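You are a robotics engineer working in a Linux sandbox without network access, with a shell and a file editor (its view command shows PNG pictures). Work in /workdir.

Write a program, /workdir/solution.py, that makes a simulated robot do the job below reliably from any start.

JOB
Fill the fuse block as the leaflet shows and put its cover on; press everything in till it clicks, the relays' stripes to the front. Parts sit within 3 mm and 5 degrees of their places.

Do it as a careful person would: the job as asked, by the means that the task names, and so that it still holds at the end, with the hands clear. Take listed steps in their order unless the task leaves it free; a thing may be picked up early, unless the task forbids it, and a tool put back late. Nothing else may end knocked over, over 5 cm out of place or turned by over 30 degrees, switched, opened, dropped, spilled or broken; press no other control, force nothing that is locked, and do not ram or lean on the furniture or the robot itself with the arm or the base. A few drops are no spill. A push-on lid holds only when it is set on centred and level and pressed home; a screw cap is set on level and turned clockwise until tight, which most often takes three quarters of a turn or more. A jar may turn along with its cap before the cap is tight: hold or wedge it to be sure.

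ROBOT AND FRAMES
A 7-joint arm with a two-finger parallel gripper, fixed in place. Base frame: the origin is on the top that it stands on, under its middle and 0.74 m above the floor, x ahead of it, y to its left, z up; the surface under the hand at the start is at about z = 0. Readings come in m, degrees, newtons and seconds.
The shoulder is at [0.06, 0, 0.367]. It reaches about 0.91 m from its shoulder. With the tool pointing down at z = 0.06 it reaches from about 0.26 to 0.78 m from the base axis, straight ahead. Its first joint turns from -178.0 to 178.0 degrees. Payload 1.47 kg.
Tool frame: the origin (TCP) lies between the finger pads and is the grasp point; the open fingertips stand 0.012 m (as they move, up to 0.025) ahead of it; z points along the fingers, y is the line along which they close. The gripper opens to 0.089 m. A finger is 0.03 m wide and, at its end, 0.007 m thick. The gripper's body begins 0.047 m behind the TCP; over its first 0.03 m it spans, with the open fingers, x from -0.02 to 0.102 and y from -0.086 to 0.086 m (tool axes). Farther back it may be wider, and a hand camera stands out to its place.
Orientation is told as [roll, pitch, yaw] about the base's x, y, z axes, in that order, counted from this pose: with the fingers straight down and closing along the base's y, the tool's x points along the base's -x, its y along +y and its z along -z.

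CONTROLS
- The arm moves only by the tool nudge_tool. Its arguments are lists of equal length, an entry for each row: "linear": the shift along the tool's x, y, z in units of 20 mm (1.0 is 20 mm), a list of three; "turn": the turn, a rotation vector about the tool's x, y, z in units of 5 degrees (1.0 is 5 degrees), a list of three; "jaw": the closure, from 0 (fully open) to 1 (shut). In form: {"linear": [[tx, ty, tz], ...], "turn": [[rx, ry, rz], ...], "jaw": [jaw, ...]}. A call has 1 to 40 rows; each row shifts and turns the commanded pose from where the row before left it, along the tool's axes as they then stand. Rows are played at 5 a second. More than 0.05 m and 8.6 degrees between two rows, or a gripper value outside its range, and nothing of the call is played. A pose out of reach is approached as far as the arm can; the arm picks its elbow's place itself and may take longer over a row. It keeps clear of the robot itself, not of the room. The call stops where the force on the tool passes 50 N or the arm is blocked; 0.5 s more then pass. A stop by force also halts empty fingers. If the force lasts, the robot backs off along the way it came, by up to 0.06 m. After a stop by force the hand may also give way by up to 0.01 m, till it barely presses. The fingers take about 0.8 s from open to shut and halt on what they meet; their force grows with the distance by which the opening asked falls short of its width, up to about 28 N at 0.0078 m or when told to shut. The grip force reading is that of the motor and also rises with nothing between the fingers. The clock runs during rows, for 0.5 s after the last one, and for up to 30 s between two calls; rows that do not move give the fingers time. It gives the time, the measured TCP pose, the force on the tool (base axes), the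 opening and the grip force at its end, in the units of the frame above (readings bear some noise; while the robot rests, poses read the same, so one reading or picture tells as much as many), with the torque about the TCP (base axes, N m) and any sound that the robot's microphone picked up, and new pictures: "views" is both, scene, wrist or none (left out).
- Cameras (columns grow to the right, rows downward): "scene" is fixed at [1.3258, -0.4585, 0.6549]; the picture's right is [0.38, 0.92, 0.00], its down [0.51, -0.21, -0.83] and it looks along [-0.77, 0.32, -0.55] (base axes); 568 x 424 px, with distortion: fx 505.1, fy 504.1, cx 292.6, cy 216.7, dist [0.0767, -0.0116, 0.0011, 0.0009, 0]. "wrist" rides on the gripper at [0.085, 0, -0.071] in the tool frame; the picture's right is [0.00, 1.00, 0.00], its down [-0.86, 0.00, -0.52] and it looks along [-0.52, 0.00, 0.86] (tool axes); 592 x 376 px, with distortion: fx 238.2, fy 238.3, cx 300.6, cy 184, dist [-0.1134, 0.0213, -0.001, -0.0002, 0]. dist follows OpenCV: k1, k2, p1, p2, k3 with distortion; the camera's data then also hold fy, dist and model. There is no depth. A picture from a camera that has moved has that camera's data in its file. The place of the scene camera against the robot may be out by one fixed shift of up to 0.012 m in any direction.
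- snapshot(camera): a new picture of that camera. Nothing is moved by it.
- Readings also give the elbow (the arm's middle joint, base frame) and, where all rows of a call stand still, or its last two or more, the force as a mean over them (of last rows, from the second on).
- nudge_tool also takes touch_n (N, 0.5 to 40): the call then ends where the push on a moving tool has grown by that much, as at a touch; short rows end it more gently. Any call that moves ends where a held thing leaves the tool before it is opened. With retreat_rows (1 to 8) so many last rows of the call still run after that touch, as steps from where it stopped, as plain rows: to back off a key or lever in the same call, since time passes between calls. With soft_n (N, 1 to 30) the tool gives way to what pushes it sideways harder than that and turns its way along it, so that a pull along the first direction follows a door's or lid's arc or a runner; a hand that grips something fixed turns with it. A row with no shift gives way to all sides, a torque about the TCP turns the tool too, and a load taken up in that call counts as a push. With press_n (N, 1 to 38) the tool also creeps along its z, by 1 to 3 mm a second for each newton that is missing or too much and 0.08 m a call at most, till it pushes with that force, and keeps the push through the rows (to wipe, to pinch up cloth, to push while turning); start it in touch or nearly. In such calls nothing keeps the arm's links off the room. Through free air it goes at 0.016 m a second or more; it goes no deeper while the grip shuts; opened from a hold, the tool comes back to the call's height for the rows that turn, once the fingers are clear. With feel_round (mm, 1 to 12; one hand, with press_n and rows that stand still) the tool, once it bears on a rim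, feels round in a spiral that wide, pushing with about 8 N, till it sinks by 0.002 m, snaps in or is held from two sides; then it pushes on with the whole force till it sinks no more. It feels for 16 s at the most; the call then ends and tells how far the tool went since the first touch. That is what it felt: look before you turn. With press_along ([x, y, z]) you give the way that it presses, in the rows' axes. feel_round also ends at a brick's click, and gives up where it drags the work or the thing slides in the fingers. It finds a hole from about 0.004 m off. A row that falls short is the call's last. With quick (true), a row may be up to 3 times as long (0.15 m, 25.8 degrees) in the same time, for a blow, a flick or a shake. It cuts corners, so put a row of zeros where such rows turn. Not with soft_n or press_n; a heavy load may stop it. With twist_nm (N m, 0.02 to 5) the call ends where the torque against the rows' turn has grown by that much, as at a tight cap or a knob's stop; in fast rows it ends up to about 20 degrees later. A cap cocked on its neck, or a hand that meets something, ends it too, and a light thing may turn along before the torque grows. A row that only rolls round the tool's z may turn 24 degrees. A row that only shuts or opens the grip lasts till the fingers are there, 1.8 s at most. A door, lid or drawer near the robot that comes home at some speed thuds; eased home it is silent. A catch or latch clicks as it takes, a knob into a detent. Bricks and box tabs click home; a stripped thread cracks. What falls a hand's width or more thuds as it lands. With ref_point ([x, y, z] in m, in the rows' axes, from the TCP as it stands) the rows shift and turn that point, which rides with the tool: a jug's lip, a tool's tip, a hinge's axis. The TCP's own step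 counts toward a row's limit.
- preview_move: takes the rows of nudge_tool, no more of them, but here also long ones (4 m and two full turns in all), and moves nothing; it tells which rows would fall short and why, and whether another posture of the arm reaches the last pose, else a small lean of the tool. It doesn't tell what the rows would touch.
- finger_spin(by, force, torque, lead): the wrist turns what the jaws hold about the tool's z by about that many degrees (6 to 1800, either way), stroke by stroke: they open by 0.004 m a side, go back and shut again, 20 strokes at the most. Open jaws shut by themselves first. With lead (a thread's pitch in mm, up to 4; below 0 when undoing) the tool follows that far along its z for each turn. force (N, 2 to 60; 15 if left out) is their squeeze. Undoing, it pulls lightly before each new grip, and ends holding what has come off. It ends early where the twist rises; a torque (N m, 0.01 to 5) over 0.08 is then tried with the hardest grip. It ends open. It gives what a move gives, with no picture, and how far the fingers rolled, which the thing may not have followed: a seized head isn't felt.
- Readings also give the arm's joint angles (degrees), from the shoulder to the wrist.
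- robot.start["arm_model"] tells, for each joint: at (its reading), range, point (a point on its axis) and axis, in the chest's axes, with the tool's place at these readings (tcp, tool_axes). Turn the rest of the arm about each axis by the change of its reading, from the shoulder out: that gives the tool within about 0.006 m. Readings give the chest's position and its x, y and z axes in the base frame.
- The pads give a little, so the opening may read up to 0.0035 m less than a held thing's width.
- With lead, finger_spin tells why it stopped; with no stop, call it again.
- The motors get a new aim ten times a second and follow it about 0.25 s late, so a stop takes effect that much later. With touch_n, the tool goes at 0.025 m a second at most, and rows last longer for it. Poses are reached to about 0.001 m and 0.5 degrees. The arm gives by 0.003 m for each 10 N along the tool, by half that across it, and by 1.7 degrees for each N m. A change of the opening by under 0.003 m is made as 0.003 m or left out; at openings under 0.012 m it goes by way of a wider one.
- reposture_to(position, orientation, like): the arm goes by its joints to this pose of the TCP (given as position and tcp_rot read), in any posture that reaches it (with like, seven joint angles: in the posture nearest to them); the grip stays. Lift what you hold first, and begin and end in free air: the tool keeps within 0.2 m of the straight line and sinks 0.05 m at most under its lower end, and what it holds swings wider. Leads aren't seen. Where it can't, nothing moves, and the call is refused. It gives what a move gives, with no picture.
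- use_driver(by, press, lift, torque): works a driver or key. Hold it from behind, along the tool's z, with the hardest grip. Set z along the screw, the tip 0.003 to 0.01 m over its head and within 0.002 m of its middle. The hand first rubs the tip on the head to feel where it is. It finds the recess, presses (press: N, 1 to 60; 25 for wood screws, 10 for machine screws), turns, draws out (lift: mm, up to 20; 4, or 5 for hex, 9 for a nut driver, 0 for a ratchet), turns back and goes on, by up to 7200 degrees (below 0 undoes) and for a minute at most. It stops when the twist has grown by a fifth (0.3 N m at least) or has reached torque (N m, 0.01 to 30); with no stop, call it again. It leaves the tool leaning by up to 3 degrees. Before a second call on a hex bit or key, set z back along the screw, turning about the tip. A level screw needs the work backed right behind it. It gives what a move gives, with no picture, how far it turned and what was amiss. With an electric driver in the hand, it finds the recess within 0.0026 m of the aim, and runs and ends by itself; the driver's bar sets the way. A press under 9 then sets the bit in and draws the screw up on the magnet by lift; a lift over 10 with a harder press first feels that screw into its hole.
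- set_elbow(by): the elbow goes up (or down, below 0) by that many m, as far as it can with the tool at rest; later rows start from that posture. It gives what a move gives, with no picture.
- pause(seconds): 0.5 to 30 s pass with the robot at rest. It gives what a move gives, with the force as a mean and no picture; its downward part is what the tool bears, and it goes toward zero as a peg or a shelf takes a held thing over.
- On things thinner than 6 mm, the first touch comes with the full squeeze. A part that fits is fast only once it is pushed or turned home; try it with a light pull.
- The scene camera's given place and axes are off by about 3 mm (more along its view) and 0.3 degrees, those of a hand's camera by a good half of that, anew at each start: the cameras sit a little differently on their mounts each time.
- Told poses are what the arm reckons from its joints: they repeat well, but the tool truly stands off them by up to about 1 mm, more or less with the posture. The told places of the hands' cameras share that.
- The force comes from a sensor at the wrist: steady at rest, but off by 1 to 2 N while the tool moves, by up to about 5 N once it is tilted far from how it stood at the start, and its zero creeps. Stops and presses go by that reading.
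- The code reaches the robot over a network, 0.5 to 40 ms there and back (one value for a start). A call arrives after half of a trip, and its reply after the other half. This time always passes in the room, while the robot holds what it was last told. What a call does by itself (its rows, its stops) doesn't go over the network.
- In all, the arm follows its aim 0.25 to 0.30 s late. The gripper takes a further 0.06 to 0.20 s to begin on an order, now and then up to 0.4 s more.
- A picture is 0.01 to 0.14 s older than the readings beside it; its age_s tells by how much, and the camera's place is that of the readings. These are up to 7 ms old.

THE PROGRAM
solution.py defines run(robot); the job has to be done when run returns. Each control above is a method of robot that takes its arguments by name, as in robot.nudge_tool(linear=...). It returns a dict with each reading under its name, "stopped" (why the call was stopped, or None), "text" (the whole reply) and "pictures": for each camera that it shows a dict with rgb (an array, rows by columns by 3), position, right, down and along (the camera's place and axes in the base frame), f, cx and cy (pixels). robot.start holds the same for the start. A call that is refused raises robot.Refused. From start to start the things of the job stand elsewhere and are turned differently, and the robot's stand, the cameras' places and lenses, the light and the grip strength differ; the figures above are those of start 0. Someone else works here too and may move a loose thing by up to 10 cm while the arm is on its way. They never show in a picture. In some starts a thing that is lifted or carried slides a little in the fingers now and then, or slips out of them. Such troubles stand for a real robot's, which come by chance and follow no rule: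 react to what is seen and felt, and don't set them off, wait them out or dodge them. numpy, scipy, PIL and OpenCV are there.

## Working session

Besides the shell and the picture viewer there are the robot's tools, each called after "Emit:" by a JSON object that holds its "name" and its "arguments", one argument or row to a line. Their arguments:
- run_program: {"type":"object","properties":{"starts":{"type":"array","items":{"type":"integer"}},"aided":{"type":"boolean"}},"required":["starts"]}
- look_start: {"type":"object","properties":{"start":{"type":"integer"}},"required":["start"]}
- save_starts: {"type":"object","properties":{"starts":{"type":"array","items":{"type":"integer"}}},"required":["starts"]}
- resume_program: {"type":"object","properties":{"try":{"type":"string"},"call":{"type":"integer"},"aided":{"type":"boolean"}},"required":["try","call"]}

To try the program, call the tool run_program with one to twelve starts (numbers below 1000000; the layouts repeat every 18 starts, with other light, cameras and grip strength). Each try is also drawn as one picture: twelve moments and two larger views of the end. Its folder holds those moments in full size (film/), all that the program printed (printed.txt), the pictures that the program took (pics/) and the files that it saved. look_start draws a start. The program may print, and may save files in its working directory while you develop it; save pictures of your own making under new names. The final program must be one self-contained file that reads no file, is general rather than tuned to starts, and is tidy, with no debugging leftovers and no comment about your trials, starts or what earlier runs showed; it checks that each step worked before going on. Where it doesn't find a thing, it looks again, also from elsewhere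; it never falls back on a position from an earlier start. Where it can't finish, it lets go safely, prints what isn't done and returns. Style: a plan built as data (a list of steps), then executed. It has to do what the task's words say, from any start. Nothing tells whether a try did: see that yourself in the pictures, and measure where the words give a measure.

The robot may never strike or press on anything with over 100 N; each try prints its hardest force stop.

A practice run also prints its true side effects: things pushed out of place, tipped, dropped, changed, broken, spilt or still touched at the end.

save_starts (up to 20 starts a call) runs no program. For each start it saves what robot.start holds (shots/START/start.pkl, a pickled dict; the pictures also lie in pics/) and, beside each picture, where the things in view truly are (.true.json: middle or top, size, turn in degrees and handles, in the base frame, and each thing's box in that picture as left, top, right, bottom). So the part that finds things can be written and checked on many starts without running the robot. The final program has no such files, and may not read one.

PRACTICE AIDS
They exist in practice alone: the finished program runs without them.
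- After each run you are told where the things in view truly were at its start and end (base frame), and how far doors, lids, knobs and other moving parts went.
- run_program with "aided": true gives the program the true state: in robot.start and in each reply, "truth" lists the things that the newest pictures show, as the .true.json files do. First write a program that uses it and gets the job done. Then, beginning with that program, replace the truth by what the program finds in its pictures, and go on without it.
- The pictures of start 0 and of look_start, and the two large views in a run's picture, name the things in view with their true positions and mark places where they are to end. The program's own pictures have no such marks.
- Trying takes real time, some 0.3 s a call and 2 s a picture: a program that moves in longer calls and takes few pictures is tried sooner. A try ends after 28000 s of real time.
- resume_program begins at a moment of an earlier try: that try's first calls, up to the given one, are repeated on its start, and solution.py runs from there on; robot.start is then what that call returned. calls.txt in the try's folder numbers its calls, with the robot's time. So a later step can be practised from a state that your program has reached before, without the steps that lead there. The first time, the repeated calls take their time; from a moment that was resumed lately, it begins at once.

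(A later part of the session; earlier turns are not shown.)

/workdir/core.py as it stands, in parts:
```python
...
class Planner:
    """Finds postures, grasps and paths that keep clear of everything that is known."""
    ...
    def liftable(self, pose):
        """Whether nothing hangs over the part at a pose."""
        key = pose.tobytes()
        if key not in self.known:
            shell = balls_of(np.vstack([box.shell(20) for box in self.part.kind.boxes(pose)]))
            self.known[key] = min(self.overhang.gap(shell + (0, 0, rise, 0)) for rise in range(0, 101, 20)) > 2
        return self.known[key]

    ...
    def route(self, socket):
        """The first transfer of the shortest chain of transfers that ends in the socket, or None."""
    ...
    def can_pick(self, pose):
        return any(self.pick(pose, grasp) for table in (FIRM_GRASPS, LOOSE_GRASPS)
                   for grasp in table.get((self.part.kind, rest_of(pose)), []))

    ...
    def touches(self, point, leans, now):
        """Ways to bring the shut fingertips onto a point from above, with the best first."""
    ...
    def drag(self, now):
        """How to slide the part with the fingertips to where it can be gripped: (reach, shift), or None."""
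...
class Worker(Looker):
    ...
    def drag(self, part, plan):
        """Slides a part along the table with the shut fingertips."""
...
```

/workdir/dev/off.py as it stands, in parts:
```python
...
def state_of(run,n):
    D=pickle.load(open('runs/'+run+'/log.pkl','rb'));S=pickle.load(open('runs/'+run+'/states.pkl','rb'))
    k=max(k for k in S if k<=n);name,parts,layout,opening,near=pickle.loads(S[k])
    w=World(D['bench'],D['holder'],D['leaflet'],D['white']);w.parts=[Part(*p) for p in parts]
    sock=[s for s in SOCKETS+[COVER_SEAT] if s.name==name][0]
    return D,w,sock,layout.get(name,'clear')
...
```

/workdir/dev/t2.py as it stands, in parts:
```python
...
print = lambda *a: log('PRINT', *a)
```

```bash
cd /workdir; cat src/5_picture.py src/6_parts.py
```

```text
# ---------------------------------------------------------------- pictures

class Picture:
    """A picture with its camera. tool and opening are given for the hand's camera."""

    def __init__(self, shot, pose, tool=None, opening=None):
        self.shot, self.pose, self.tool, self.opening = shot, pose, tool, opening
        self.rgb = np.array(shot['rgb'], np.float32)
        self.focal = np.array([shot['f'], shot.get('fy', shot['f'])])
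        self.centre = np.array([shot['cx'], shot['cy']])
        self.lens = np.array(shot.get('dist', np.zeros(5)), float)
        rows, columns = (np.arange(0.5, size, 2) for size in self.rgb.shape[:2])
        self.rays = np.float32(self.ray(np.dstack(np.meshgrid(columns, rows)))).transpose(2, 0, 1).copy()
        self.hand = np.zeros(self.rgb.shape[:2], bool) if tool is None else self.hand_mask()
        self.slopes, self.shares = {}, {}

    @property
    def eye(self):
        return self.pose[:3, 3]

    def remounted(self, mount):
        return Picture(self.shot, self.tool @ mount, self.tool, self.opening)

    def project(self, points, pose=None):
        local = apply(inverse(self.pose if pose is None else pose), points)
        x, y = np.moveaxis(local[..., :2] / np.maximum(local[..., 2:], 1), -1, 0)
        k1, k2, p1, p2, k3 = self.lens
        r = np.minimum(x * x + y * y, 3)
        gain = 1 + r * (k1 + r * (k2 + r * k3))
        x, y = np.clip(x, -20, 20), np.clip(y, -20, 20)
        return np.stack([x * gain + 2 * p1 * x * y + p2 * (r + 2 * x * x),
                         y * gain + 2 * p2 * x * y + p1 * (r + 2 * y * y)], -1) * self.focal + self.centre

    def ray(self, pixels):
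        pixels = np.asarray(pixels, float)
        flat = cv2.undistortPointsIter(((pixels - self.centre) / self.focal).reshape(-1, 1, 2), np.eye(3), self.lens,
                                       None, None, (cv2.TERM_CRITERIA_COUNT, 20, 0)).reshape(pixels.shape)
        return np.concatenate([flat, np.ones_like(flat[..., :1])], -1) @ self.pose[:3, :3].T

    def hit(self, pixels, z):
        """Where the pixels' rays meet the level plane at height z."""
        ray = self.ray(pixels)
        return self.eye + ray * (z - self.eye[2]) / np.minimum(ray[..., 2:], -1e-3)

    def sample(self, points, image=None):
        """The image's values at points in space; NaN outside of the picture and behind the hand."""
        image = np.array(self.rgb if image is None else image, np.float32)
        image[self.hand] = np.nan
        return lookup(image, self.project(points))

    def flatten(self, plane, half, step, image=None):
        """The picture as it lies on the x-y plane of a frame; columns follow x and rows follow y."""
        x, y = np.meshgrid(*(np.arange(-round(h / step), round(h / step) + 1) * step for h in half))
        return self.sample(apply(plane, np.dstack([x, y, 0 * x])), image)

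    def gradients(self, sigma):
        """The colour gradients along columns and rows, relative to the local brightness; NaN behind the hand."""
        if sigma not in self.slopes:
            smooth, light = blur(self.rgb, sigma), blur(brightness(self.rgb), 4)[..., None] + 25
            self.slopes[sigma] = [np.where(self.hand[..., None], np.float32('nan'), np.gradient(smooth, axis=axis) / light)
                                  for axis in (1, 0)]
        return self.slopes[sigma]

    def covered(self, boxes, extra=0.0):
        """The pixels in which the boxes, grown by extra, stand in front of the table."""
        mask = np.zeros(self.rays.shape[1:], bool)
        for box in boxes:
            half = np.float32(np.array(box.half) + box.rounding + extra)[:, None, None]
            eye = np.float32(apply(inverse(box.pose), self.eye))[:, None, None]
            pace = 1 / (np.tensordot(np.float32(box.pose[:3, :3].T), self.rays, 1) + np.float32(1e-9))
            enter, leave = (-eye * pace - half * np.abs(pace)).max(0), (-eye * pace + half * np.abs(pace)).min(0)
            mask |= (enter < leave) & (leave > 0) & (self.eye[2] + enter * self.rays[2] > -1)
        return cv2.resize(np.uint8(mask), self.rgb.shape[1::-1], interpolation=cv2.INTER_NEAREST) > 0

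    def hand_mask(self):
        finger = [slab((-15, 15), (0, 7.5), (-16, 0)), slab((-15, 15), (0, 13), (-50, -14)),
                  slab((-15, 15), (-1, 24), (-62, -35)), slab((-12, 12), (-4, 46), (-90, -50))]
        boxes = [slab((-33, 33), (-62, 62), (-120, -48))]
        for turn in (0, 180):
            boxes += [box.at(level(0, 0, 0, turn) @ level(0, self.opening / 2, tip_z(self.opening))) for box in finger]
        return self.covered([box.at(self.tool) for box in boxes], 0.8)


def lookup(image, pixels):
    rows = pixels.astype(np.float32).reshape(len(pixels), -1, 2)
    values = cv2.remap(image, rows, None, cv2.INTER_LINEAR, borderValue=(np.nan,) * 3)
    return values.reshape(pixels.shape[:-1] + image.shape[2:])


def brightness(rgb):
    return rgb.mean(-1)


def blur(image, sigma):
    return cv2.GaussianBlur(np.asarray(image, np.float32), (0, 0), sigma)


def peak(scores):
    """The highest score and its (column, row), refined between pixels."""
    _, best, _, (column, row) = cv2.minMaxLoc(scores)
    place = np.array([column, row], float)
    for axis, line, i in ((0, scores[row], column), (1, scores[:, column], row)):
        if 0 < i < len(line) - 1:
            place[axis] += (line[i + 1] - line[i - 1]) / (2 * (2 * best - line[i + 1] - line[i - 1]) + 1e-9)
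    return best, place


def stencil(patches, half, step, yaw=0.0):
    """An image, laid out as Picture.flatten does it, that is 1 within the rectangles (x, y, width, depth)."""
    x, y = np.meshgrid(*(np.arange(-round(h / step), round(h / step) + 1) * step for h in half))
    x, y, _ = np.moveaxis(np.dstack([x, y, 0 * x]) @ rot(2, yaw), -1, 0)
    image = np.zeros(x.shape, np.float32)
    for px, py, width, depth in patches:
        inside = np.clip(np.minimum(width / 2 - np.abs(x - px), depth / 2 - np.abs(y - py)) / step + 0.5, 0, 1)
        image = np.maximum(image, inside.astype(np.float32))
    return image


def footprint(box, extra=0.0):
    return (*box.pose[:2, 3], 2 * (box.half[0] + extra), 2 * (box.half[1] + extra))


# ---------------------------------------------------------------- finding the block

def blade_slots(places):
    return [(x + side * 8.28, y, 9.4, 2.2) for x, y in places for side in (-1, 1)]


BLOCK_SLOTS = blade_slots((s.x, s.y) for s in FUSE_SOCKETS) + [
    (s.x + x, s.y + y, width, depth) for s in RELAY_SOCKETS
    for x, y, width, depth in ((-8.55, 0, 2.2, 7.8), (8.55, 0, 2.2, 7.8), (0, 8.55, 7.8, 2.2), (0, -7.6, 2.2, 7.8))]


def rough_bench(picture):
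    """The best match for a dark block between two wooden holders: (score up to 1, bench pose)."""
    step, plane, half = 5.0, level(250, 0, 20), (950, 950)
    hue, saturation, value = np.moveaxis(cv2.cvtColor(picture.rgb, cv2.COLOR_RGB2HSV), -1, 0)
    dark = value < 0.45 * np.percentile(value, 75)
    wood = (hue > 14) & (hue < 40) & (saturation > 0.4) & ~dark
    maps = [np.nan_to_num(picture.flatten(plane, half, step, mask)) for mask in (dark, wood, wood)]
    best = (0.0, None)
    for yaw in range(0, 360, 4):
        scores = []
        for seen, box in zip(maps, (BLOCK[0], FUSE_HOLDER, RELAY_HOLDER)):
            inner, outer = (stencil([footprint(box, extra)], (310, 310), step, yaw) for extra in (0, 25))
            scores.append(cv2.filter2D(seen, -1, inner / inner.sum() - (outer - inner) / (outer - inner).sum()))
        score, place = peak(np.minimum(scores[0], 1.4 * scores[1] + scores[2]) * 0.4 + 0.2 * sum(scores))
        if score > best[0]:
            best = (score, level(*(place * step - half + plane[:2, 3]), 0, yaw))
    return best


def match_pattern(picture, plane, slots, reach=16.0):
    """Lays the whole pattern of slots on the picture: (correlation, corrected plane)."""
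    step = 0.5
    half = np.abs(np.array(slots)[:, :2]).max(0).round() + 8
    light = np.log(picture.flatten(plane, half + reach, step, brightness(picture.rgb)) + 10)
    light = np.nan_to_num(light, nan=float(np.nanmin(light)))
    darker = np.minimum(cv2.morphologyEx(blur(light, 1), cv2.MORPH_BLACKHAT, np.ones((11, 11))), 0.7)
    best = (0.0, plane)
    for yaw in np.arange(-5, 5.1, 0.5):
        score, place = peak(cv2.matchTemplate(darker, blur(stencil(slots, half, step, yaw), 1.2), cv2.TM_CCOEFF_NORMED))
        if score > best[0]:
            best = (score, plane @ level(*(place * step - reach), 0, yaw))
    return best


def match_slots(picture, plane, slots):
    """Rows of (x, y, column, row) for the slots that are plainly seen near where the plane puts them."""
    step, reach, rows, grey = 0.2, 1.6, [], brightness(picture.rgb)
    for x, y, width, depth in slots:
        here, half = plane @ level(x, y), np.array([width, depth]) / 2 + 1.3
        half = np.round(half / step) * step
        sight = picture.eye - here[:3, 3]
        patch = picture.flatten(here, half + reach, step, grey)
        if np.isnan(patch).any() or sight[2] < 0.8 * np.linalg.norm(sight):
            continue
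        template = -blur(stencil([(0, 0, width, depth)], half, step), 3)
        score, place = peak(cv2.matchTemplate(patch, template, cv2.TM_CCOEFF_NORMED))
        shift = place * step - reach
        if score > 0.65 and np.abs(shift).max() < reach - step:
            rows.append((x, y, *picture.project(apply(here, (*shift, 0)))))
    return np.array(rows).reshape(-1, 4)


def calibrate(pictures, bench, mount):
    """Fits the block, the fuse holder and the camera's mount to the slots seen in several pictures.

    Returns their poses and the number of block slots that agree with them.
    """
    holder = bench @ level(*FUSE_HOLDER.pose[:2, 3])
    patterns = ((bench, DECK_Z, BLOCK_SLOTS), (holder, HOLDER_Z, blade_slots(HOLDER_SLOTS)))
    seen = []
    for picture, (which, (pose, z, slots)) in itertools.product(pictures, enumerate(patterns)):
        if np.isfinite(picture.sample(pose[None, :3, 3] + Z * z)).all():
            score, plane = match_pattern(picture, moved(pose, Z * z), slots)
            rows = match_slots(picture, plane, slots) if score > 0.25 else []
            if len(rows) > 3:
                seen.append((picture, which, np.column_stack([rows[:, :2], np.full(len(rows), z)]), rows[:, 2:]))

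    def unpack(v):
        block = bench @ level(*v[:4])
        return block, block @ level(*FUSE_HOLDER.pose[:2, 3]) @ level(*v[4:6]), nudged(mount, v[6:])

    def errors(v):
        poses = unpack(v)
        return [picture.project(apply(poses[which], points), picture.tool @ poses[2]) - pixels
                for picture, which, points, pixels in seen]

    doubt = np.array([50, 50, 0.25, 20, 2, 2, 1, 1, 1, 0.1, 0.1, 0.1])
    fit = least_squares(lambda v: np.concatenate([e.ravel() for e in errors(v)] + [0.5 * v / doubt]), np.zeros(12),
                        loss='soft_l1', f_scale=0.6)
    agreeing = sum((np.linalg.norm(e, axis=1) < 1.2).sum() for e, entry in zip(errors(fit.x), seen) if entry[1] == 0)
    return (*unpack(fit.x), agreeing)


# ---------------------------------------------------------------- the leaflet

PLAN_VIEW = level(126, 71)
HUES = {'red': 358, 'orange': 24, 'yellow': 48, 'green': 130, 'blue': 222, 'purple': 273}


def locate_leaflet(pictures, bench):
    """Fits the sheet's border, which is whiter than the table: (score up to 1, pose)."""
    foot = [(x, 6, 0, 1) for x in np.linspace(-200, 200, 21)]
    sides = [(-210 * inward, y, inward, 0) for inward in (1, -1) for y in np.linspace(12, 100, 8)]
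    border = np.array(foot + sides, float)
    pairs = apply(SHEET_PLANE, [np.column_stack([border[:, :2] + by * border[:, 2:], np.zeros(len(border))]) for by in (4, -4)])
    blues = [np.log(blur(picture.rgb[..., 2], 0.7) + 20) for picture in pictures]

    def scores(guesses):
        points = apply(bench, np.einsum('mij,snj->msni', rot(2, guesses[:, 2]), pairs) + (guesses * (1, 1, 0))[:, None, None])
        steps = np.array([-np.diff(picture.sample(points, blue), axis=1)[:, 0] for picture, blue in zip(pictures, blues)])
        return np.nansum(np.clip(steps / 0.2, -0.5, 1), axis=(0, 2)) / np.maximum(np.isfinite(steps).sum((0, 2)), len(border) * 0.7)

    best = np.array([30.0, 205.0, 0.0])
    for reach, step in (((210, 90, 14), (30, 3, 1)), ((150, 9, 1.5), (3, 1.5, 0.5)), ((4, 3, 0.6), (1, 0.5, 0.2))):
        guesses = best + grid(*(np.arange(-r, r + s / 2, s) for r, s in zip(reach, step)))
        merit = scores(guesses)
        best = guesses[merit >= merit.max() - 0.003].mean(0) if step[0] == 1 else guesses[merit.argmax()]
    return merit.max(), bench @ level(best[0], best[1], 0, best[2])


def hue_distance(hue, colour):
    return np.abs((hue - HUES[colour] + 180) % 360 - 180)


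def read_plan_view(picture, leaflet):
    """Reads the leaflet's view from above: (the paper's colour, the colour for each socket), or None."""
    step, reach, half = 0.5, 20, np.array([62, 47])
    plane = leaflet @ SHEET_PLANE @ PLAN_VIEW
    dark = np.nan_to_num(picture.flatten(plane, half + reach, step, -brightness(picture.rgb)), nan=-picture.rgb.max())
    score, place, scale = max(((*peak(cv2.matchTemplate(dark, stencil([(0, 0, 182 * scale, 131 * scale)], half, step),
                                                        cv2.TM_CCOEFF_NORMED)), scale)
                               for scale in np.arange(0.5, 0.66, 0.01)), key=lambda match: match[0])
    plane = plane @ level(*(place * step - reach))

    def colour_at(xs, ys):
        return np.median(picture.sample(apply(plane, grid(xs, ys, (0,)) * scale)), axis=0)

    paper = colour_at(range(-80, 81, 10), (-78, 74))
    seen = np.array([colour_at(s.x + np.linspace(-8, 8, 9), s.y + np.linspace(-1, 1, 3) * s.kind.half[1] / 3) for s in SOCKETS])
    if score < 0.6 or np.isnan(seen).any() or np.isnan(paper).any():
        return None
    hue, saturation, value = cv2.cvtColor(np.float32(seen / paper)[None], cv2.COLOR_RGB2HSV)[0].T
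    colours = {}
    for socket, h, s, v in zip(SOCKETS, hue, saturation, value):
        choices = [colour for colour in HUES if KIND_OF[colour] is socket.kind]
        plain = socket.kind is RELAY and s < 0.2
        colours[socket] = ('grey' if v > 0.35 else 'black') if plain else min(choices, key=lambda c: hue_distance(h, c))
    return paper / paper.mean(), colours


# ---------------------------------------------------------------- seeing the parts

def box_edges(box, weight=1.0):
    """Rows of (start, end, two adjoining faces, weight). A face is its normal times its width beside the edge."""
    half, rows = np.array(box.half), []
    for axis, a, b in itertools.product(range(3), (-1, 1), (-1, 1)):
        along, u, v = np.eye(3)[[axis, (axis + 1) % 3, (axis + 2) % 3]]
        middle = box.pose[:3, 3] + (a * u + b * v) * half
        rows.append(np.r_[middle - along * half, middle + along * half, 2 * a * u * (half @ v), 2 * b * v * (half @ u),
                          weight * np.sqrt(2 * half[axis])])
< truncated lines 284-318 >
...OVER:
        first = len(BODY_EDGES[kind])
        bounds = (np.array([-1, 1])[:, None, None, None, None] * (kind.half + 0.5) - points[first:]) / (sight[:, first:, None] + 1e-9)
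        valid[:, first:] &= np.maximum(bounds.min(0).max(3), 0) > bounds.max(0).min(3)
    halves = np.where(valid[..., None], across, 0).reshape(*weights.shape, 2, 3, 3).sum(3)
    counts = valid.reshape(*weights.shape, 2, 3).sum(3)
    contrast = np.linalg.norm(halves, axis=3) / np.maximum(counts, 1) * (sigma + 0.7) / 1.5
    weights = weights[..., None] * counts / 6
    return (weights * contrast / (contrast + 0.07)).sum((1, 2)), weights.sum((1, 2))


def colour_share(picture, colour, poses):
    """For each pose: the share of points just within the body's edges that show its colour."""
    kind = KIND_OF[colour]
    edges = BODY_EDGES[kind][:12]
    points = (edges[:, None, :3] + EDGE_SAMPLES * (edges[:, None, 3:6] - edges[:, None, :3])).reshape(-1, 3)
    points *= 1 - 1.0 / kind.half
    shares = lookup(picture.shares[colour], picture.project(points @ poses[:, :3, :3].transpose(0, 2, 1) + poses[:, None, :3, 3]))
    return np.nan_to_num(shares, nan=0.7).mean(1)


def evidence(pictures, colour, poses, **options):
    """Grows with each edge that is seen; falls with each that is missing, and where the colour is."""
    total = 0.0
    for picture in pictures:
        support, weight = edge_support(picture, KIND_OF[colour], poses, **options)
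        total += support - 0.3 * weight
        if colour in picture.shares:
            total += (15 if colour == 'grey' else 35) * (colour_share(picture, colour, poses) - 1)
    return total


def clarity(picture, kind, pose):
    """The mean contrast (0 to 1) along the body's edges."""
    support, weight = edge_support(picture, kind, pose[None], pins=False)
    return float(support[0] / max(weight[0], 8))


def varied(pose, changes, axes=np.eye(3)):
    """Copies of a pose, shifted and turned about its origin; changes are given along the axes."""
    poses = np.tile(pose, (len(changes), 1, 1))
    poses[:, :3, 3] += changes[:, :3] @ axes.T
    poses[:, :3, :3] = Rotation.from_rotvec(np.radians(changes[:, 3:]) @ axes.T).as_matrix() @ pose[:3, :3]
    return poses


def climb(merit, pose, doubt, axes=np.eye(3), rounds=6, count=70):
    """Improves a pose within the doubt (three shifts, three turns) by sampling: (merit, pose)."""
    random, doubt = np.random.default_rng(0), np.array(doubt, float)
    mean, spread = np.zeros(6), np.diag(doubt ** 2)
    for _ in range(rounds):
        changes = np.vstack([mean, random.multivariate_normal(mean, spread, count)]) * (doubt > 0)
        costs = 0.1 * ((changes / (doubt + 1e-9)) ** 2).sum(1) - merit(varied(pose, changes, axes))
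        best = changes[np.argsort(costs)[:count // 7]]
        mean, spread = best.mean(0), 0.75 * np.cov(best.T) + 0.25 * spread
    pose = varied(pose, mean[None], axes)
    return float(merit(pose)[0]), pose[0]


def refine(pictures, colour, pose, doubt, pins=True, **options):
    return climb(lambda poses: evidence(pictures, colour, poses, pins=pins), pose, doubt, **options)


def top_match(picture, colour, pose):
    """How well (up to 1) the picture shows a relay's stripe and lettering where the pose puts them."""
    step, half = 0.5, np.array([12.5, 13])
    seen = picture.flatten(pose @ level(0, 0, RELAY.half[2]), half + 1.5, step, picture.rgb[..., 1])
    if np.isnan(seen).any():
        return 0.0
    stripe = stencil([(0, -10.3, 22.4, 4.2)], half, step)
    lettering = stencil([(0, 8.1, 15, 5.6), (0, -0.6, 16, 5.6)], half, step)
    template = 0.6 * stripe - lettering if colour == 'grey' else stripe + 0.5 * lettering
    return float(cv2.matchTemplate(seen, blur(template, 1.5), cv2.TM_CCOEFF_NORMED).max())


def ground_z(world, place):
    """The height of whatever fixed thing lies under a place."""
    local = apply(inverse(world.bench), place)[:2]
    return max([0.0] + [2 * box.half[2] for box in FIXTURES
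                        if box is not TABS and (np.abs(local - box.pose[:2, 3]) < box.half[:2]).all()])


def racked(world, pictures, colour, pixel):
    """The pose of a part that is seen at a pixel of the first picture, if it stands in one of the holders."""
    kind = KIND_OF[colour]
    origin, places = {RELAY: (world.bench, RELAY_RACK), FUSE: (world.holder, HOLDER_SLOTS), COVER: (None, [])}[kind]
    for x, y in places:
        pose = origin @ level(x, y, HOLDER_Z + kind.half[2])
        if np.linalg.norm(pictures[0].hit(pixel, pose[2, 3] + 3)[:2] - pose[:2, 3]) < 12:
            pose = max(directions(pictures, colour, pose), key=lambda fit: fit[0])[1]
            return pose if any(convincing(picture, colour, pose) for picture in pictures) else None
    return None


def resting_guesses(world, picture, kind, pixel):
    """Ways in which a part that is seen at a pixel may rest; their yaw is still open."""
    guesses = []
    for axes in {FUSE: [LYING], RELAY: [LYING, np.eye(3), INVERTED], COVER: [np.eye(3)]}[kind]:
        height = kind.resting_z(axes)
        for ground in (0.0, kind.seat_z + 1 - height) if kind is COVER else (0.0, HOLDER_Z, COLLAR_Z):
            place = picture.hit(pixel, ground + height + 0.3 * kind.half @ np.abs(axes[2])) * (1, 1, 0)
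            if abs(ground_z(world, place) - ground) < (12 if kind is COVER else 5) or ground == 0:
                guesses.append(frame(place + Z * (ground + height), axes))
    return guesses


def fit_part(pictures, colour, guesses):
    """The best of the guesses in every direction: (its lead over any other way of resting, pose)."""
    fits, shifts = [], np.arange(-7.5, 8, 2.5)
    for guess in guesses:
        span = 90 if KIND_OF[colour] is RELAY and rest_of(guess) != 'lying' else 180
        for first in range(0, span, 45):
            poses = varied(guess, grid(shifts, shifts, (0,), (0,), (0,), np.arange(first, first + 45, 7.5)))
            rough = poses[evidence(pictures, colour, poses, pins=False, sigma=1.6).argmax()]
            _, pose = refine(pictures, colour, rough, (1.5, 1.5, 0, 0, 0, 5), pins=False, rounds=4)
            fits += directions(pictures, colour, pose)
    fits.sort(key=lambda fit: -fit[0])
    others = [merit for merit, pose in fits if np.linalg.norm(turn_between(pose, fits[0][1])) > 40]
    return fits[0][0] - max(others, default=0.0), fits[0][1]


def directions(pictures, colour, pose):
    """(evidence, pose) for each way round in which a body with this outline may be meant."""
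    kind = KIND_OF[colour]
    if rest_of(pose) == 'lying':
        rolls = range(0, 360, 90) if kind is RELAY else (0,)
        return [(evidence(pictures, colour, np.array([turned @ level(0, 0, 0, roll) for roll in rolls])).max(), turned)
                for turned in (pose, pose @ frame(axes=rot(1, 180)))]
    merit = evidence(pictures, colour, pose[None], pins=False)[0]
    if kind is not RELAY or rest_of(pose) == 'inverted':
        return [(merit, pose)]
    return [(merit + 20 * sum(max(top_match(picture, colour, turned) - 0.5, -0.1) for picture in pictures), turned)
            for turned in (pose @ level(0, 0, 0, turn) for turn in range(0, 360, 90))]


def colour_masks(picture, world):
    """For each colour of a part, the pixels that show it on or over the table."""
    rgb = blur(picture.rgb / world.white, 0.7)
    hue, saturation, value = np.moveaxis(cv2.cvtColor(rgb, cv2.COLOR_RGB2HSV), -1, 0)
    table = picture.covered([WORK_TOP.at(world.bench)])
    seated = [box for part in world.parts if part.seated for box in part.boxes()]
    free = table & ~picture.hand & ~picture.covered(world.furniture() + seated, 3)
    block = picture.covered([box.at(world.bench) for box in BLOCK + COLLARS + [TABS]], 2)
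    wood = picture.covered([box.at(world.bench) for box in (FUSE_HOLDER, RELAY_HOLDER)], 2)
    bare = free & ~block & ~wood
    if bare.sum() < 500:
        return {}, free
    tone, tint = np.median(value[bare]), np.median(saturation[bare])
    vivid = saturation * (value + 10) / tone
    masks = {colour: (hue_distance(hue, colour) < 26) & (saturation > 0.17) & (vivid > 0.13) for colour in ('green', 'blue', 'purple')}
    masks['blue'] &= saturation > 0.35
    masks['red'] = (hue_distance(hue, 'red') < 12) & (saturation > 0.17) & (vivid > 0.15)
    warm = vivid > tint + 0.17
    masks['orange'], masks['yellow'] = warm & (hue > 10) & (hue < 36), warm & (hue >= 36) & (hue < 66)
    masks['black'] = (value < 0.3 * tone) & (saturation < 0.4) & ~block
    blueness = blur(np.log((rgb[..., 2] + 10) / (rgb[..., :2].mean(2) + 10)), 1.2)
    bare &= (saturation < tint + 0.15) & (value > 0.5 * tone)
    around = blur(blueness * bare, 30) / (blur(bare, 30) + 1e-6)
    masks['grey'] = (blueness > around + 0.4 * tint) & (blueness < 0.2) & (saturation < 0.2) & (value > 0.35 * tone) & ~block
    picture.shares = {colour: np.where(picture.hand, np.float32('nan'), blur(masks[colour], 0.8)) for colour in (*HUES, 'grey')}
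    for colour in ('orange', 'yellow'):
        masks[colour] &= ~wood | (saturation > 0.8) & (value > 0.8 * tone)
    return {colour: mask & free for colour, mask in masks.items()}, free


def blobs(picture, masks, free):
    """(colour, middle pixel) of each patch that is seen whole and has about the size of a part."""
    found, rim = [], cv2.dilate(np.uint8(np.pad(~free, 1, constant_values=True)), np.ones((3, 3)))[1:-1, 1:-1] > 0
    for colour, mask in masks.items():
        mask = cv2.morphologyEx(np.uint8(mask), cv2.MORPH_CLOSE, np.ones((5, 5) if colour == 'black' else (3, 3)))
        mask = cv2.morphologyEx(mask, cv2.MORPH_OPEN, np.ones((5, 5) if colour == 'grey' else (3, 3)))
        count, labels, stats, middles = cv2.connectedComponentsWithStats(mask)
        cut = np.bincount(labels[rim], minlength=count)
        for area, pixel, border in zip(stats[1:, cv2.CC_STAT_AREA], middles[1:], cut[1:]):
            corner, right, down = picture.hit(pixel + np.array([(0, 0), (1, 0), (0, 1)]), 20)
            sight = corner - picture.eye
            size = area * abs(np.cross(right - corner, down - corner) @ sight) / np.linalg.norm(sight)
            if (np.linalg.norm(sight) < min(520, -2 * sight[2]) and border < 0.7 * np.sqrt(area)
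                    and 200 < size < (1100 if KIND_OF[colour] is FUSE else 1900)):
                found.append((colour, pixel))
    return found


def convincing(picture, colour, pose):
    """Whether a picture shows a part of that colour at that pose."""
    kind = KIND_OF[colour]
    if colour in ('grey', 'black') and rest_of(pose) == 'standing':
        return top_match(picture, colour, pose) > 0.5
    share = colour_share(picture, colour, pose[None])[0] if colour in picture.shares else None
    if share is None:
        return clarity(picture, kind, pose) > (0.55 if kind is COVER else 0.62)
    return clarity(picture, kind, pose) > 0.5 and share > (0.5 if colour == 'grey' else 0.4)


def recognise(world, picture, colour, pixel):
    """The part that a patch of colour belongs to, or None. The cover is known by its black handle."""
    pose = racked(world, [picture], colour, pixel)
    if pose is not None:
        return Part(colour, pose, np.linalg.norm(picture.eye - pose[:3, 3]))
    for name in ('clear', colour) if colour == 'black' else (colour,):
        pose = fit_part([picture], name, resting_guesses(world, picture, KIND_OF[name], pixel))[1]
        part = Part(name, pose, np.linalg.norm(picture.eye - pose[:3, 3]))
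        if convincing(picture, name, pose) and Obstacles(world.fixtures()).gap(part.shell()) > -7:
            return part
    return None


def in_plain_view(world, picture, free, part):
    pixels = np.round(picture.project(part.kind.body.at(part.pose).corners(6))).astype(int)
    sight = picture.eye - part.place
    if (pixels < 0).any() or (pixels >= free.shape[::-1]).any() or np.linalg.norm(sight) > min(450, 1.5 * sight[2]):
        return False
    line = balls_of(np.linspace(part.place + Z * 5, picture.eye, 60))
    return free[pixels[:, 1], pixels[:, 0]].all() and Obstacles(world.boxes(without=part)).gap(line) > 0


def observe(world, picture):
    """Brings the list of loose parts up to date with a picture."""
    masks, free = colour_masks(picture, world)
    unseen = [part for part in world.parts if not part.seated]
    for colour, pixel in blobs(picture, masks, free):
        seen = recognise(world, picture, colour, pixel)
        if seen is None:
            continue
        known = next((part for part in world.parts if part.colour == seen.colour and apart(part.pose, seen.pose) < 20), None)
        if known is None:
            world.parts.append(seen)
        elif known in unseen:
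            unseen.remove(known)
            known.sightings += 1
            if seen.range < known.range or apart(known.pose, seen.pose) > 8 and seen.range < 300:
                known.pose, known.range, known.leaning = seen.pose, seen.range, False
    for part in unseen:
        if masks and in_plain_view(world, picture, free, part):
            pose = refine([picture], part.colour, part.pose, (1, 1, 0, 0, 0, 2), rounds=3)[1]
            if part.sightings < 2 or clarity(picture, part.kind, pose) < 0.58:
                world.parts.remove(part)
    covers = Obstacles([part.boxes()[1] for part in world.parts if part.kind is COVER] + [TABLE])
    world.parts[:] = [part for part in world.parts if part.seated or part.kind is COVER or covers.gap(balls_of([part.place])) > 0]


def measure(world, pictures, part):
    """Fits a part to close pictures, and tells whether the way it rests is beyond doubt."""
    pixel = pictures[0].project(part.place)
    pose = racked(world, pictures, part.colour, pixel)
    if pose is not None:
        part.pose, part.leaning = pose, False
        return True
    lead, pose = fit_part(pictures, part.colour, resting_guesses(world, pictures[0], part.kind, pixel))
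    merit, part.pose = refine(pictures, part.colour, pose, (0.7, 0.7, 0, 0, 0, 1.5), pins=part.kind is FUSE)
    crowded = Obstacles(world.boxes(without=part)).gap(part.shell()) < 3
    part.leaning, part.range = bool(part.place[2] > 20 and rest_of(part.pose) == 'lying'), 0.0
    if crowded and len(pictures) > 1 and part.kind is not COVER:
        tilted, pose = max((refine(pictures, part.colour, moved(part.pose, Z * rise), (1.5, 1.5, 2, 10, 10, 4), rounds=9, count=140)
                            for rise in (0, 3, 7)), key=lambda fit: fit[0])
        if tilted > merit + 2 and (pose[2, 3] > part.place[2] + 1.5 or np.linalg.norm(turn_between(part.pose, pose)) > 8):
            part.pose, part.leaning = pose, True
    return lead > 2.5 and not crowded


def still_there(picture, colour, pose):
    """A lenient check for a part that stands between the fingers and is partly hidden by them."""
    edges = clarity(picture, KIND_OF[colour], pose)
    if colour in picture.shares and colour != 'grey':
        return edges > 0.6 or colour_share(picture, colour, pose[None])[0] > 0.35
    return edges > 0.4
```

```bash
cd /workdir; cat src/7_worker.py; cat dev/off.py dev/h1.py
```

```text
# ---------------------------------------------------------------- looking

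SURVEY = [(330, 0), (60, 0), (-230, 40), (-130, -140)]
WIDER_SURVEY = [(150, -200), (-330, -120), (-280, 190), (0, 140), (250, 180), (420, -150), (-100, -280), (480, 80)]


class Looker:
    """Moves the hand through free air and finds out where things are."""

    def __init__(self, robot):
        self.robot, self.arm, self.world = robot, Arm(robot), World()
        self.held, self.grasp = None, None
        self.pictures, self.layout = [], {}

    def swing(self, joints):
        """Goes to a posture, in smaller pieces where the robot refuses. A posture that it keeps refusing is barred."""
        if self.arm.swing(joints):
            return True
        if self.arm.stopped:
            raise Trouble(f'the arm was stopped: {self.arm.stopped}')
        if np.abs(joints - self.arm.joints).max() < 15:
            self.world.barred.append(joints)
            return False
        return self.swing((self.arm.joints + joints) / 2) and self.swing(joints)

    def travel(self, joints):
        for _ in range(4):
            planner = Planner(self.world, self.held)
            load = hand_balls(max(self.arm.opening, self.arm.width))
            if self.held:
                load = np.vstack([load, planner.load(self.grasp)])
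            route = planner.path(self.arm.joints, joints, load)
            if route is None:
                break
            if all(self.swing(waypoint) for waypoint in route):
                return
        self.world.barred.append(joints)
        raise Trouble('the arm found no way')

    def view(self, target, distance, **options):
        """A picture of a point from about that distance, or None where there is no such view."""
        views = Planner(self.world).viewpoints(target, distance, self.arm.mount, self.arm.joints, **options)
        for joints in itertools.islice(views, 4):
            try:
                self.travel(joints)
            except Trouble:
                continue
            self.arm.grip(FULL_OPENING)
            return self.arm.picture()
        return None

    def look_at(self, target, distance, **options):
        picture = self.view(target, distance, **options)
        if picture:
            observe(self.world, picture)
        return picture

    def on_bench(self, x, y, z=0.0):
        return apply(self.world.bench, (x, y, z))

    def overviews(self):
        """Pictures that may show the block: those at hand first, then some from high places round the robot."""
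        scene = self.robot.start['pictures']['scene']
        yield Picture(scene, camera_pose(scene))
        yield self.arm.picture()
        for bearing in (0, 50, -50, 100, -100):
            self.world.bench = None
            yield self.view(rot(2, bearing) @ (450, 0, 330), 200)

    def find_block(self):
        self.arm.shift(Z * max(0.0, 370 - self.arm.pose[2, 3]), step=30)
        for overview in filter(None, self.overviews()):
            score, self.world.bench = rough_bench(overview)
            if score > 0.35 and self.measure_block():
                return
        raise Trouble('the block was not found')

    def measure_block(self):
        """Fits the block and the camera's mount to close pictures taken from different sides."""
        picture = self.view(self.on_bench(-40, -20), 340)
        score, bench = rough_bench(picture) if picture else (0, None)
        if score < 0.35:
            return False
        self.world.bench, self.pictures = bench, [picture]
        first = heading_of(-picture.tool[:3, 0])
        for x, y, turn in ((-110, 10, 0), (0, 0, 90), (20, 0, 180), (-60, 0, 270), (0, 0, 45), (0, 0, 225)):
            picture = self.view(self.on_bench(x, y, DECK_Z), 170, headings=first + turn + np.array([0, 25, -25]), slants=(0, 15))
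            self.pictures += [picture] if picture else []
            if len(self.pictures) >= 4:
                bench, holder, mount, agreeing = calibrate(self.pictures, bench, self.arm.told_mount)
                if agreeing >= 40:
                    self.world.bench, self.world.holder, self.arm.mount = bench, holder, mount
                    self.pictures = [picture.remounted(mount) for picture in self.pictures]
                    return True
        return False

    def read_leaflet(self):
        fan = heading_of(self.world.bench[:, 1]) + np.array([0, 30, -30, 60, -60])
        for x in (30, -140, 200, -50, 110):
            picture = self.view(self.on_bench(x, 130, 90), 260, headings=fan, slants=(30, 45, 15))
            self.pictures += [picture] if picture else []
            score, leaflet = locate_leaflet(self.pictures, self.world.bench)
            if score < 0.9:
                continue
            self.world.leaflet = leaflet
            panel = leaflet @ SHEET_PLANE @ PLAN_VIEW
            for slants in ((45, 30), (30, 15)):
                picture = self.view(panel[:3, 3] + panel[:3, 2] * 20, 190, headings=fan, slants=slants)
                reading = picture and read_plan_view(picture, leaflet)
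                if reading:
                    self.world.white, self.layout = reading
                    return
            self.world.leaflet = None
        raise Trouble('the leaflet could not be read')

    def survey(self):
        for picture in self.pictures:
            observe(self.world, picture)
        for x, y in SURVEY:
            self.look_at(self.on_bench(x, y), 340)

    def inspect(self, part):
        """Measures a part from close by, and tells whether it is there."""
        pictures, options = [], {}
        for _ in range(3):
            picture = self.look_at(part.place, 260 if part.kind is COVER else 190, **options)
            if part not in self.world.parts:
                return False
            if picture:
                pictures.append(picture)
                if measure(self.world, pictures, part) and convincing(picture, part.colour, part.pose):
                    return True
                options = {'headings': heading_of(-picture.tool[:3, 0]) + np.array([90, -90, 60, -60, 120, -120, 180]),
                           'slants': (25, 15, 35)}
                if len(pictures) > 1 and sum(convincing(seen, part.colour, part.pose) for seen in pictures) > 1:
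                    return True
        if any(convincing(seen, part.colour, part.pose) for seen in pictures):
            return True
        self.world.parts.remove(part)
        return False

    def find(self, colour, near):
        """A loose part of a colour, freshly measured. It is looked for round a place first, then everywhere."""
        for target in [None, near] + [self.on_bench(x, y) for x, y in SURVEY + WIDER_SURVEY + SURVEY[::-1]]:
            if target is not None:
                self.look_at(target * (1, 1, 0), 300)
            for _ in range(4):
                loose = [part for part in self.world.parts if part.colour == colour and not part.seated]
                part = min(loose, default=None, key=lambda part: (
                    ground_z(self.world, part.place) < DECK_Z, np.linalg.norm(part.place - near) + 300 / part.sightings ** 2))
                if part is None:
                    break
                near = part.place
                if self.inspect(part):
                    return part
        raise Lost(f'no loose {colour} {KIND_OF[colour].name} was found')


# offline worlds from the truth
import sys,pickle,json,time
sys.path.insert(0,'dev');sys.path.insert(0,'.')
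import vis
from core import *
np.set_printoptions(precision=1,suppress=True,linewidth=170)
def world_of(i,flip=0):
    c,y=vis.benchpose(i);w=World(level(c[0]*1e3,c[1]*1e3,0,np.degrees(y)))
    w.leaflet=w.bench@level(30,195);w.holder=w.bench@level(-210,30)
    cols=iter('red orange yellow green blue orange yellow green'.split());rc=iter(['grey','purple','black'])
    for t in vis.truth(i):
        p=np.array(t['centre'])*1e3
        if 'leaflet' in t['name']: w.leaflet=level(p[0],p[1],0,t['yaw'])@level(0,-100)
        elif 'cover' in t['name']: w.parts.append(Part('clear',level(p[0],p[1],50.5,t['yaw'])))
        elif 'relay' in t['name']:
            if t['tilt']==0: w.parts.append(Part(next(rc),level(p[0],p[1],30.5,t['yaw'])))
            else: w.parts.append(Part(next(rc),frame((p[0],p[1],14),rot(2,t['yaw']+90+flip)@LYING)@frame((0,0,5.5))))
        elif 'fuse' in t['name']:
            lean=np.degrees(np.arcsin((t['foot_top_z'][1]*1e3-9)/30))
            R=rot(2,t['yaw']+flip)@LYING
            w.parts.append(Part(next(cols),frame((p[0],p[1],max(4.45,p[2])),R)@frame((0,0,6.35))))
    return w
import glob,re
def load_run(d,only=None):
    D=pickle.load(open(d+'/log.pkl','rb'));out=[]
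    for e in D['pics']:
        if only and not only(e): continue
        sh=dict(e['shot']);sh['rgb']=cv2.imdecode(e['png'],1)[...,::-1]
        p=Picture(sh,e['tool']@D['mount'],e['tool'],e['opening']);p.tag=e['tag'];p.n=e['n'];p.truth=e['truth'];p.expected=e.get('expected');p.colour=e.get('colour');out.append(p)
    D['pictures']=out;D['start']=int(re.search(r'start(\d+)',d).group(1));D['world']=World(D['bench'],D['holder'],D['leaflet'],D.get('white'));D['dir']=d
    return D
def u8(p): return np.clip(getattr(p,'rgb',p),0,255).astype(np.uint8)
def label(im,t,xy=(3,12)):
    im=np.ascontiguousarray(im);cv2.putText(im,t,xy,0,0.4,(255,0,0),1);return im
DATA=sorted(glob.glob('runs/01[12]_*'),key=lambda d:int(d.split('start')[1]))
def all_truth(D):
    th={}
    for p in D['pictures']:
        for t in p.truth or []: th[(t['name'],tuple(t['centre']))]=t
    return list(th.values())
def full_world(D):
    w=D['world'];t=[t for t in all_truth(D) if 'leaflet' in t['name']][0]
    w.leaflet=level(t['centre'][0]*1e3,t['centre'][1]*1e3,0,t['yaw'])@level(0,-100)
    v=np.vstack([p.sample(apply(w.leaflet@SHEET_PLANE,grid(range(-200,201,10),(10,14),(0,)))) for p in D['pictures']]);v=v[np.isfinite(v).all(1)]
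    m=np.median(v,0);w.white=m/m.mean();D['paper']=m
    return w
def draw(im,p,boxes,col,sc=1):
    for b in boxes:
        c=b.corners()
        for i in range(8):
            for j in range(i):
                if (CORNERS[i]!=CORNERS[j]).sum()==1:
                    uv=(p.project(np.linspace(c[i],c[j],6))+.5)*sc-.5
                    cv2.polylines(im,[np.round(uv*16).astype(np.int32)],False,col,1,cv2.LINE_AA,4)
    return im
def state_of(run,n):
    D=pickle.load(open('runs/'+run+'/log.pkl','rb'));S=pickle.load(open('runs/'+run+'/states.pkl','rb'))
    k=max(k for k in S if k<=n);name,parts,layout,opening,near=pickle.loads(S[k])
    w=World(D['bench'],D['holder'],D['leaflet'],D['white']);w.parts=[Part(*p) for p in parts]
    sock=[s for s in SOCKETS+[COVER_SEAT] if s.name==name][0]
    return D,w,sock,layout.get(name,'clear')
def pose_at(D,n):
    r=D['log'][n-1][2];return frame(np.array(r['position'])*1e3,Rotation.from_euler('xyz',r['tcp_rot'],degrees=True).as_matrix()@FINGERS_DOWN)
# usage: h1.py run:n,n,n run:n ...  crops of pictures with the expected pose
from off import *
ims=[]
for a in sys.argv[1:]:
    r,ns=a.split(':');ns=list(map(int,ns.split(',')));D=load_run('runs/'+r,lambda e:e['n'] in ns)
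    for p in D['pictures']:
        im=cv2.resize(u8(255*(p.rgb/255)**0.75),None,fx=2,fy=2,interpolation=cv2.INTER_CUBIC)
        if p.expected is not None:
            kind=KIND_OF[p.colour];c=p.project(p.expected[:3,3]);h=110 if kind is not COVER else 230
            b=draw(im.copy(),p,kind.boxes(p.expected),(255,0,255),2)
            cs,_=cv2.findContours(cv2.resize(np.uint8(p.hand),None,fx=2,fy=2),cv2.RETR_LIST,cv2.CHAIN_APPROX_SIMPLE);cv2.drawContours(b,cs,-1,(0,255,255),1)
            cut=lambda b:cv2.resize(cv2.getRectSubPix(b,(2*h,2*h),tuple(c*2)),(200,200),interpolation=cv2.INTER_AREA)
            ims.append(label(np.hstack([cut(im),cut(b)]),'%s #%d %s'%(r,p.n,p.tag)))
        else: ims.append(label(cv2.resize(u8(p),(400,254),interpolation=cv2.INTER_AREA),'%s #%d %s'%(r,p.n,p.tag)))
vis.save('v/a.png',vis.tile(ims,3))
```

```bash
cd /workdir; cat dev/p2.py; cat > dev/q1.py <<'E'
from off import *
D,w,sock,col=state_of('017_start21',230)
part=[p for p in w.parts if p.colour==col and not p.seated][0]
print(part.pose, part.leaning)
for p in w.parts: print(p.colour,p.place,p.seated)
for m in (2,1):
    P=Planner(w,part,m)
    print('liftable',P.liftable(part.pose),'can',P.can_pick(part.pose))
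    t=time.time();print(P.route(sock),time.time()-t)
    t=time.time();print(P.drag(np.zeros(7)),time.time()-t)
    pt=part.place+Z*4.45
    print([ (r.pose[:3,2],r.joints) for r in P.touches(pt,(0,20,35,50,65),np.zeros(7))])
E
python dev/q1.py; python dev/h1.py 017_start21:213,216,219
```

```text
from off import *
def desc(t,w):
    R=t.pick.pose[:3,:3];lean=np.degrees(np.arcsin(-R[2,0]))
    return 'w%.0f l%.0f c%.1f/%.1f/%.1f'%(t.grasp.width,lean,t.grasp.cost,t.pick.cost,t.put.cost)
for i in map(int,sys.argv[1:]) if len(sys.argv)>1 else [0,1,2,3,4,5,6,7,8,9,10,11,12,13,14,15,16,17]:
  for flip in (0,180):
    w=world_of(i,flip);out=[];t0=time.time()
    for s in SOCKETS+[COVER_SEAT]:
        c=[p for p in w.parts if p.kind is s.kind and not p.seated]
        if not c: continue
        p=c[0];o=[];b=(inverse(w.bench)@p.pose)[:2,3]
        for k in range(5):
            t=Planner(w,p).route(s)
            if t is None:
                g=Planner(w,p).drag(np.zeros(7))
                if g is None: o.append('FAIL');break
                o.append('DRAG%s lean%.0f'%(g[1][:2]@w.bench[:2,:2],np.degrees(np.arcsin(-g[0].pose[2,0]))));p.pose=moved(p.pose,g[1]);continue
            p.pose=t.goal
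            if t.final: o.append('' if t.grasp.cost+t.pick.cost+t.put.cost<2.5 else desc(t,w));break
            o.append('['+desc(t,w)+' '+rest_of(t.goal)[:2]+']')
        p.pose=w.seats(s)[0];p.seated=True
        if 'DRAG' in ''.join(o) or 'FAIL' in ''.join(o): out.append('%s%s%s'%(s.name,np.round(b).astype(int),''.join(o)))
    print(i,flip,'%.0fs'%(time.time()-t0),' '.join(out),flush=True)
[[ -0.8  -0.   -0.5 161.1]
 [ -0.5   0.    0.8  -0.5]
 [ -0.    1.   -0.    4.5]
 [  0.    0.    0.    1. ]] False
green [439.7 -55.9  38.8] True
purple [499.7 -14.   40.5] True
red [ 555.8 -177.8    4.5] False
orange [ 438.8 -185.3    4.5] False
yellow [415.8  60.8   4.5] False
orange [ 290.4 -153.9    4.5] False
green [321.2  98.4   4.5] False
blue [161.1  -0.5   4.5] False
yellow [257.7 134.3   4.5] False
green [1039.8  226.3    4.5] False
clear [845.4 -48.   50.5] False
grey [445.7 -13.9  40.5] True
black [172.   -9.3  14. ] False
black [553.7 -14.1  40.5] True
liftable False can False
None 0.006632804870605469
None 0.7578539848327637
[]
liftable False can False
None 0.0056650638580322266
None 0.7098186016082764
[]Traceback (most recent call last):
  File "/workdir/dev/h1.py", line 15, in <module>
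    vis.save('v/a.png',vis.tile(ims,3))
                       ~~~~~~~~^^^^^^^
  File "/workdir/dev/vis.py", line 56, in tile
    h=max(i.shape[0] for i in ims);w=max(i.shape[1] for i in ims)
ValueError: max() iterable argument is empty
```

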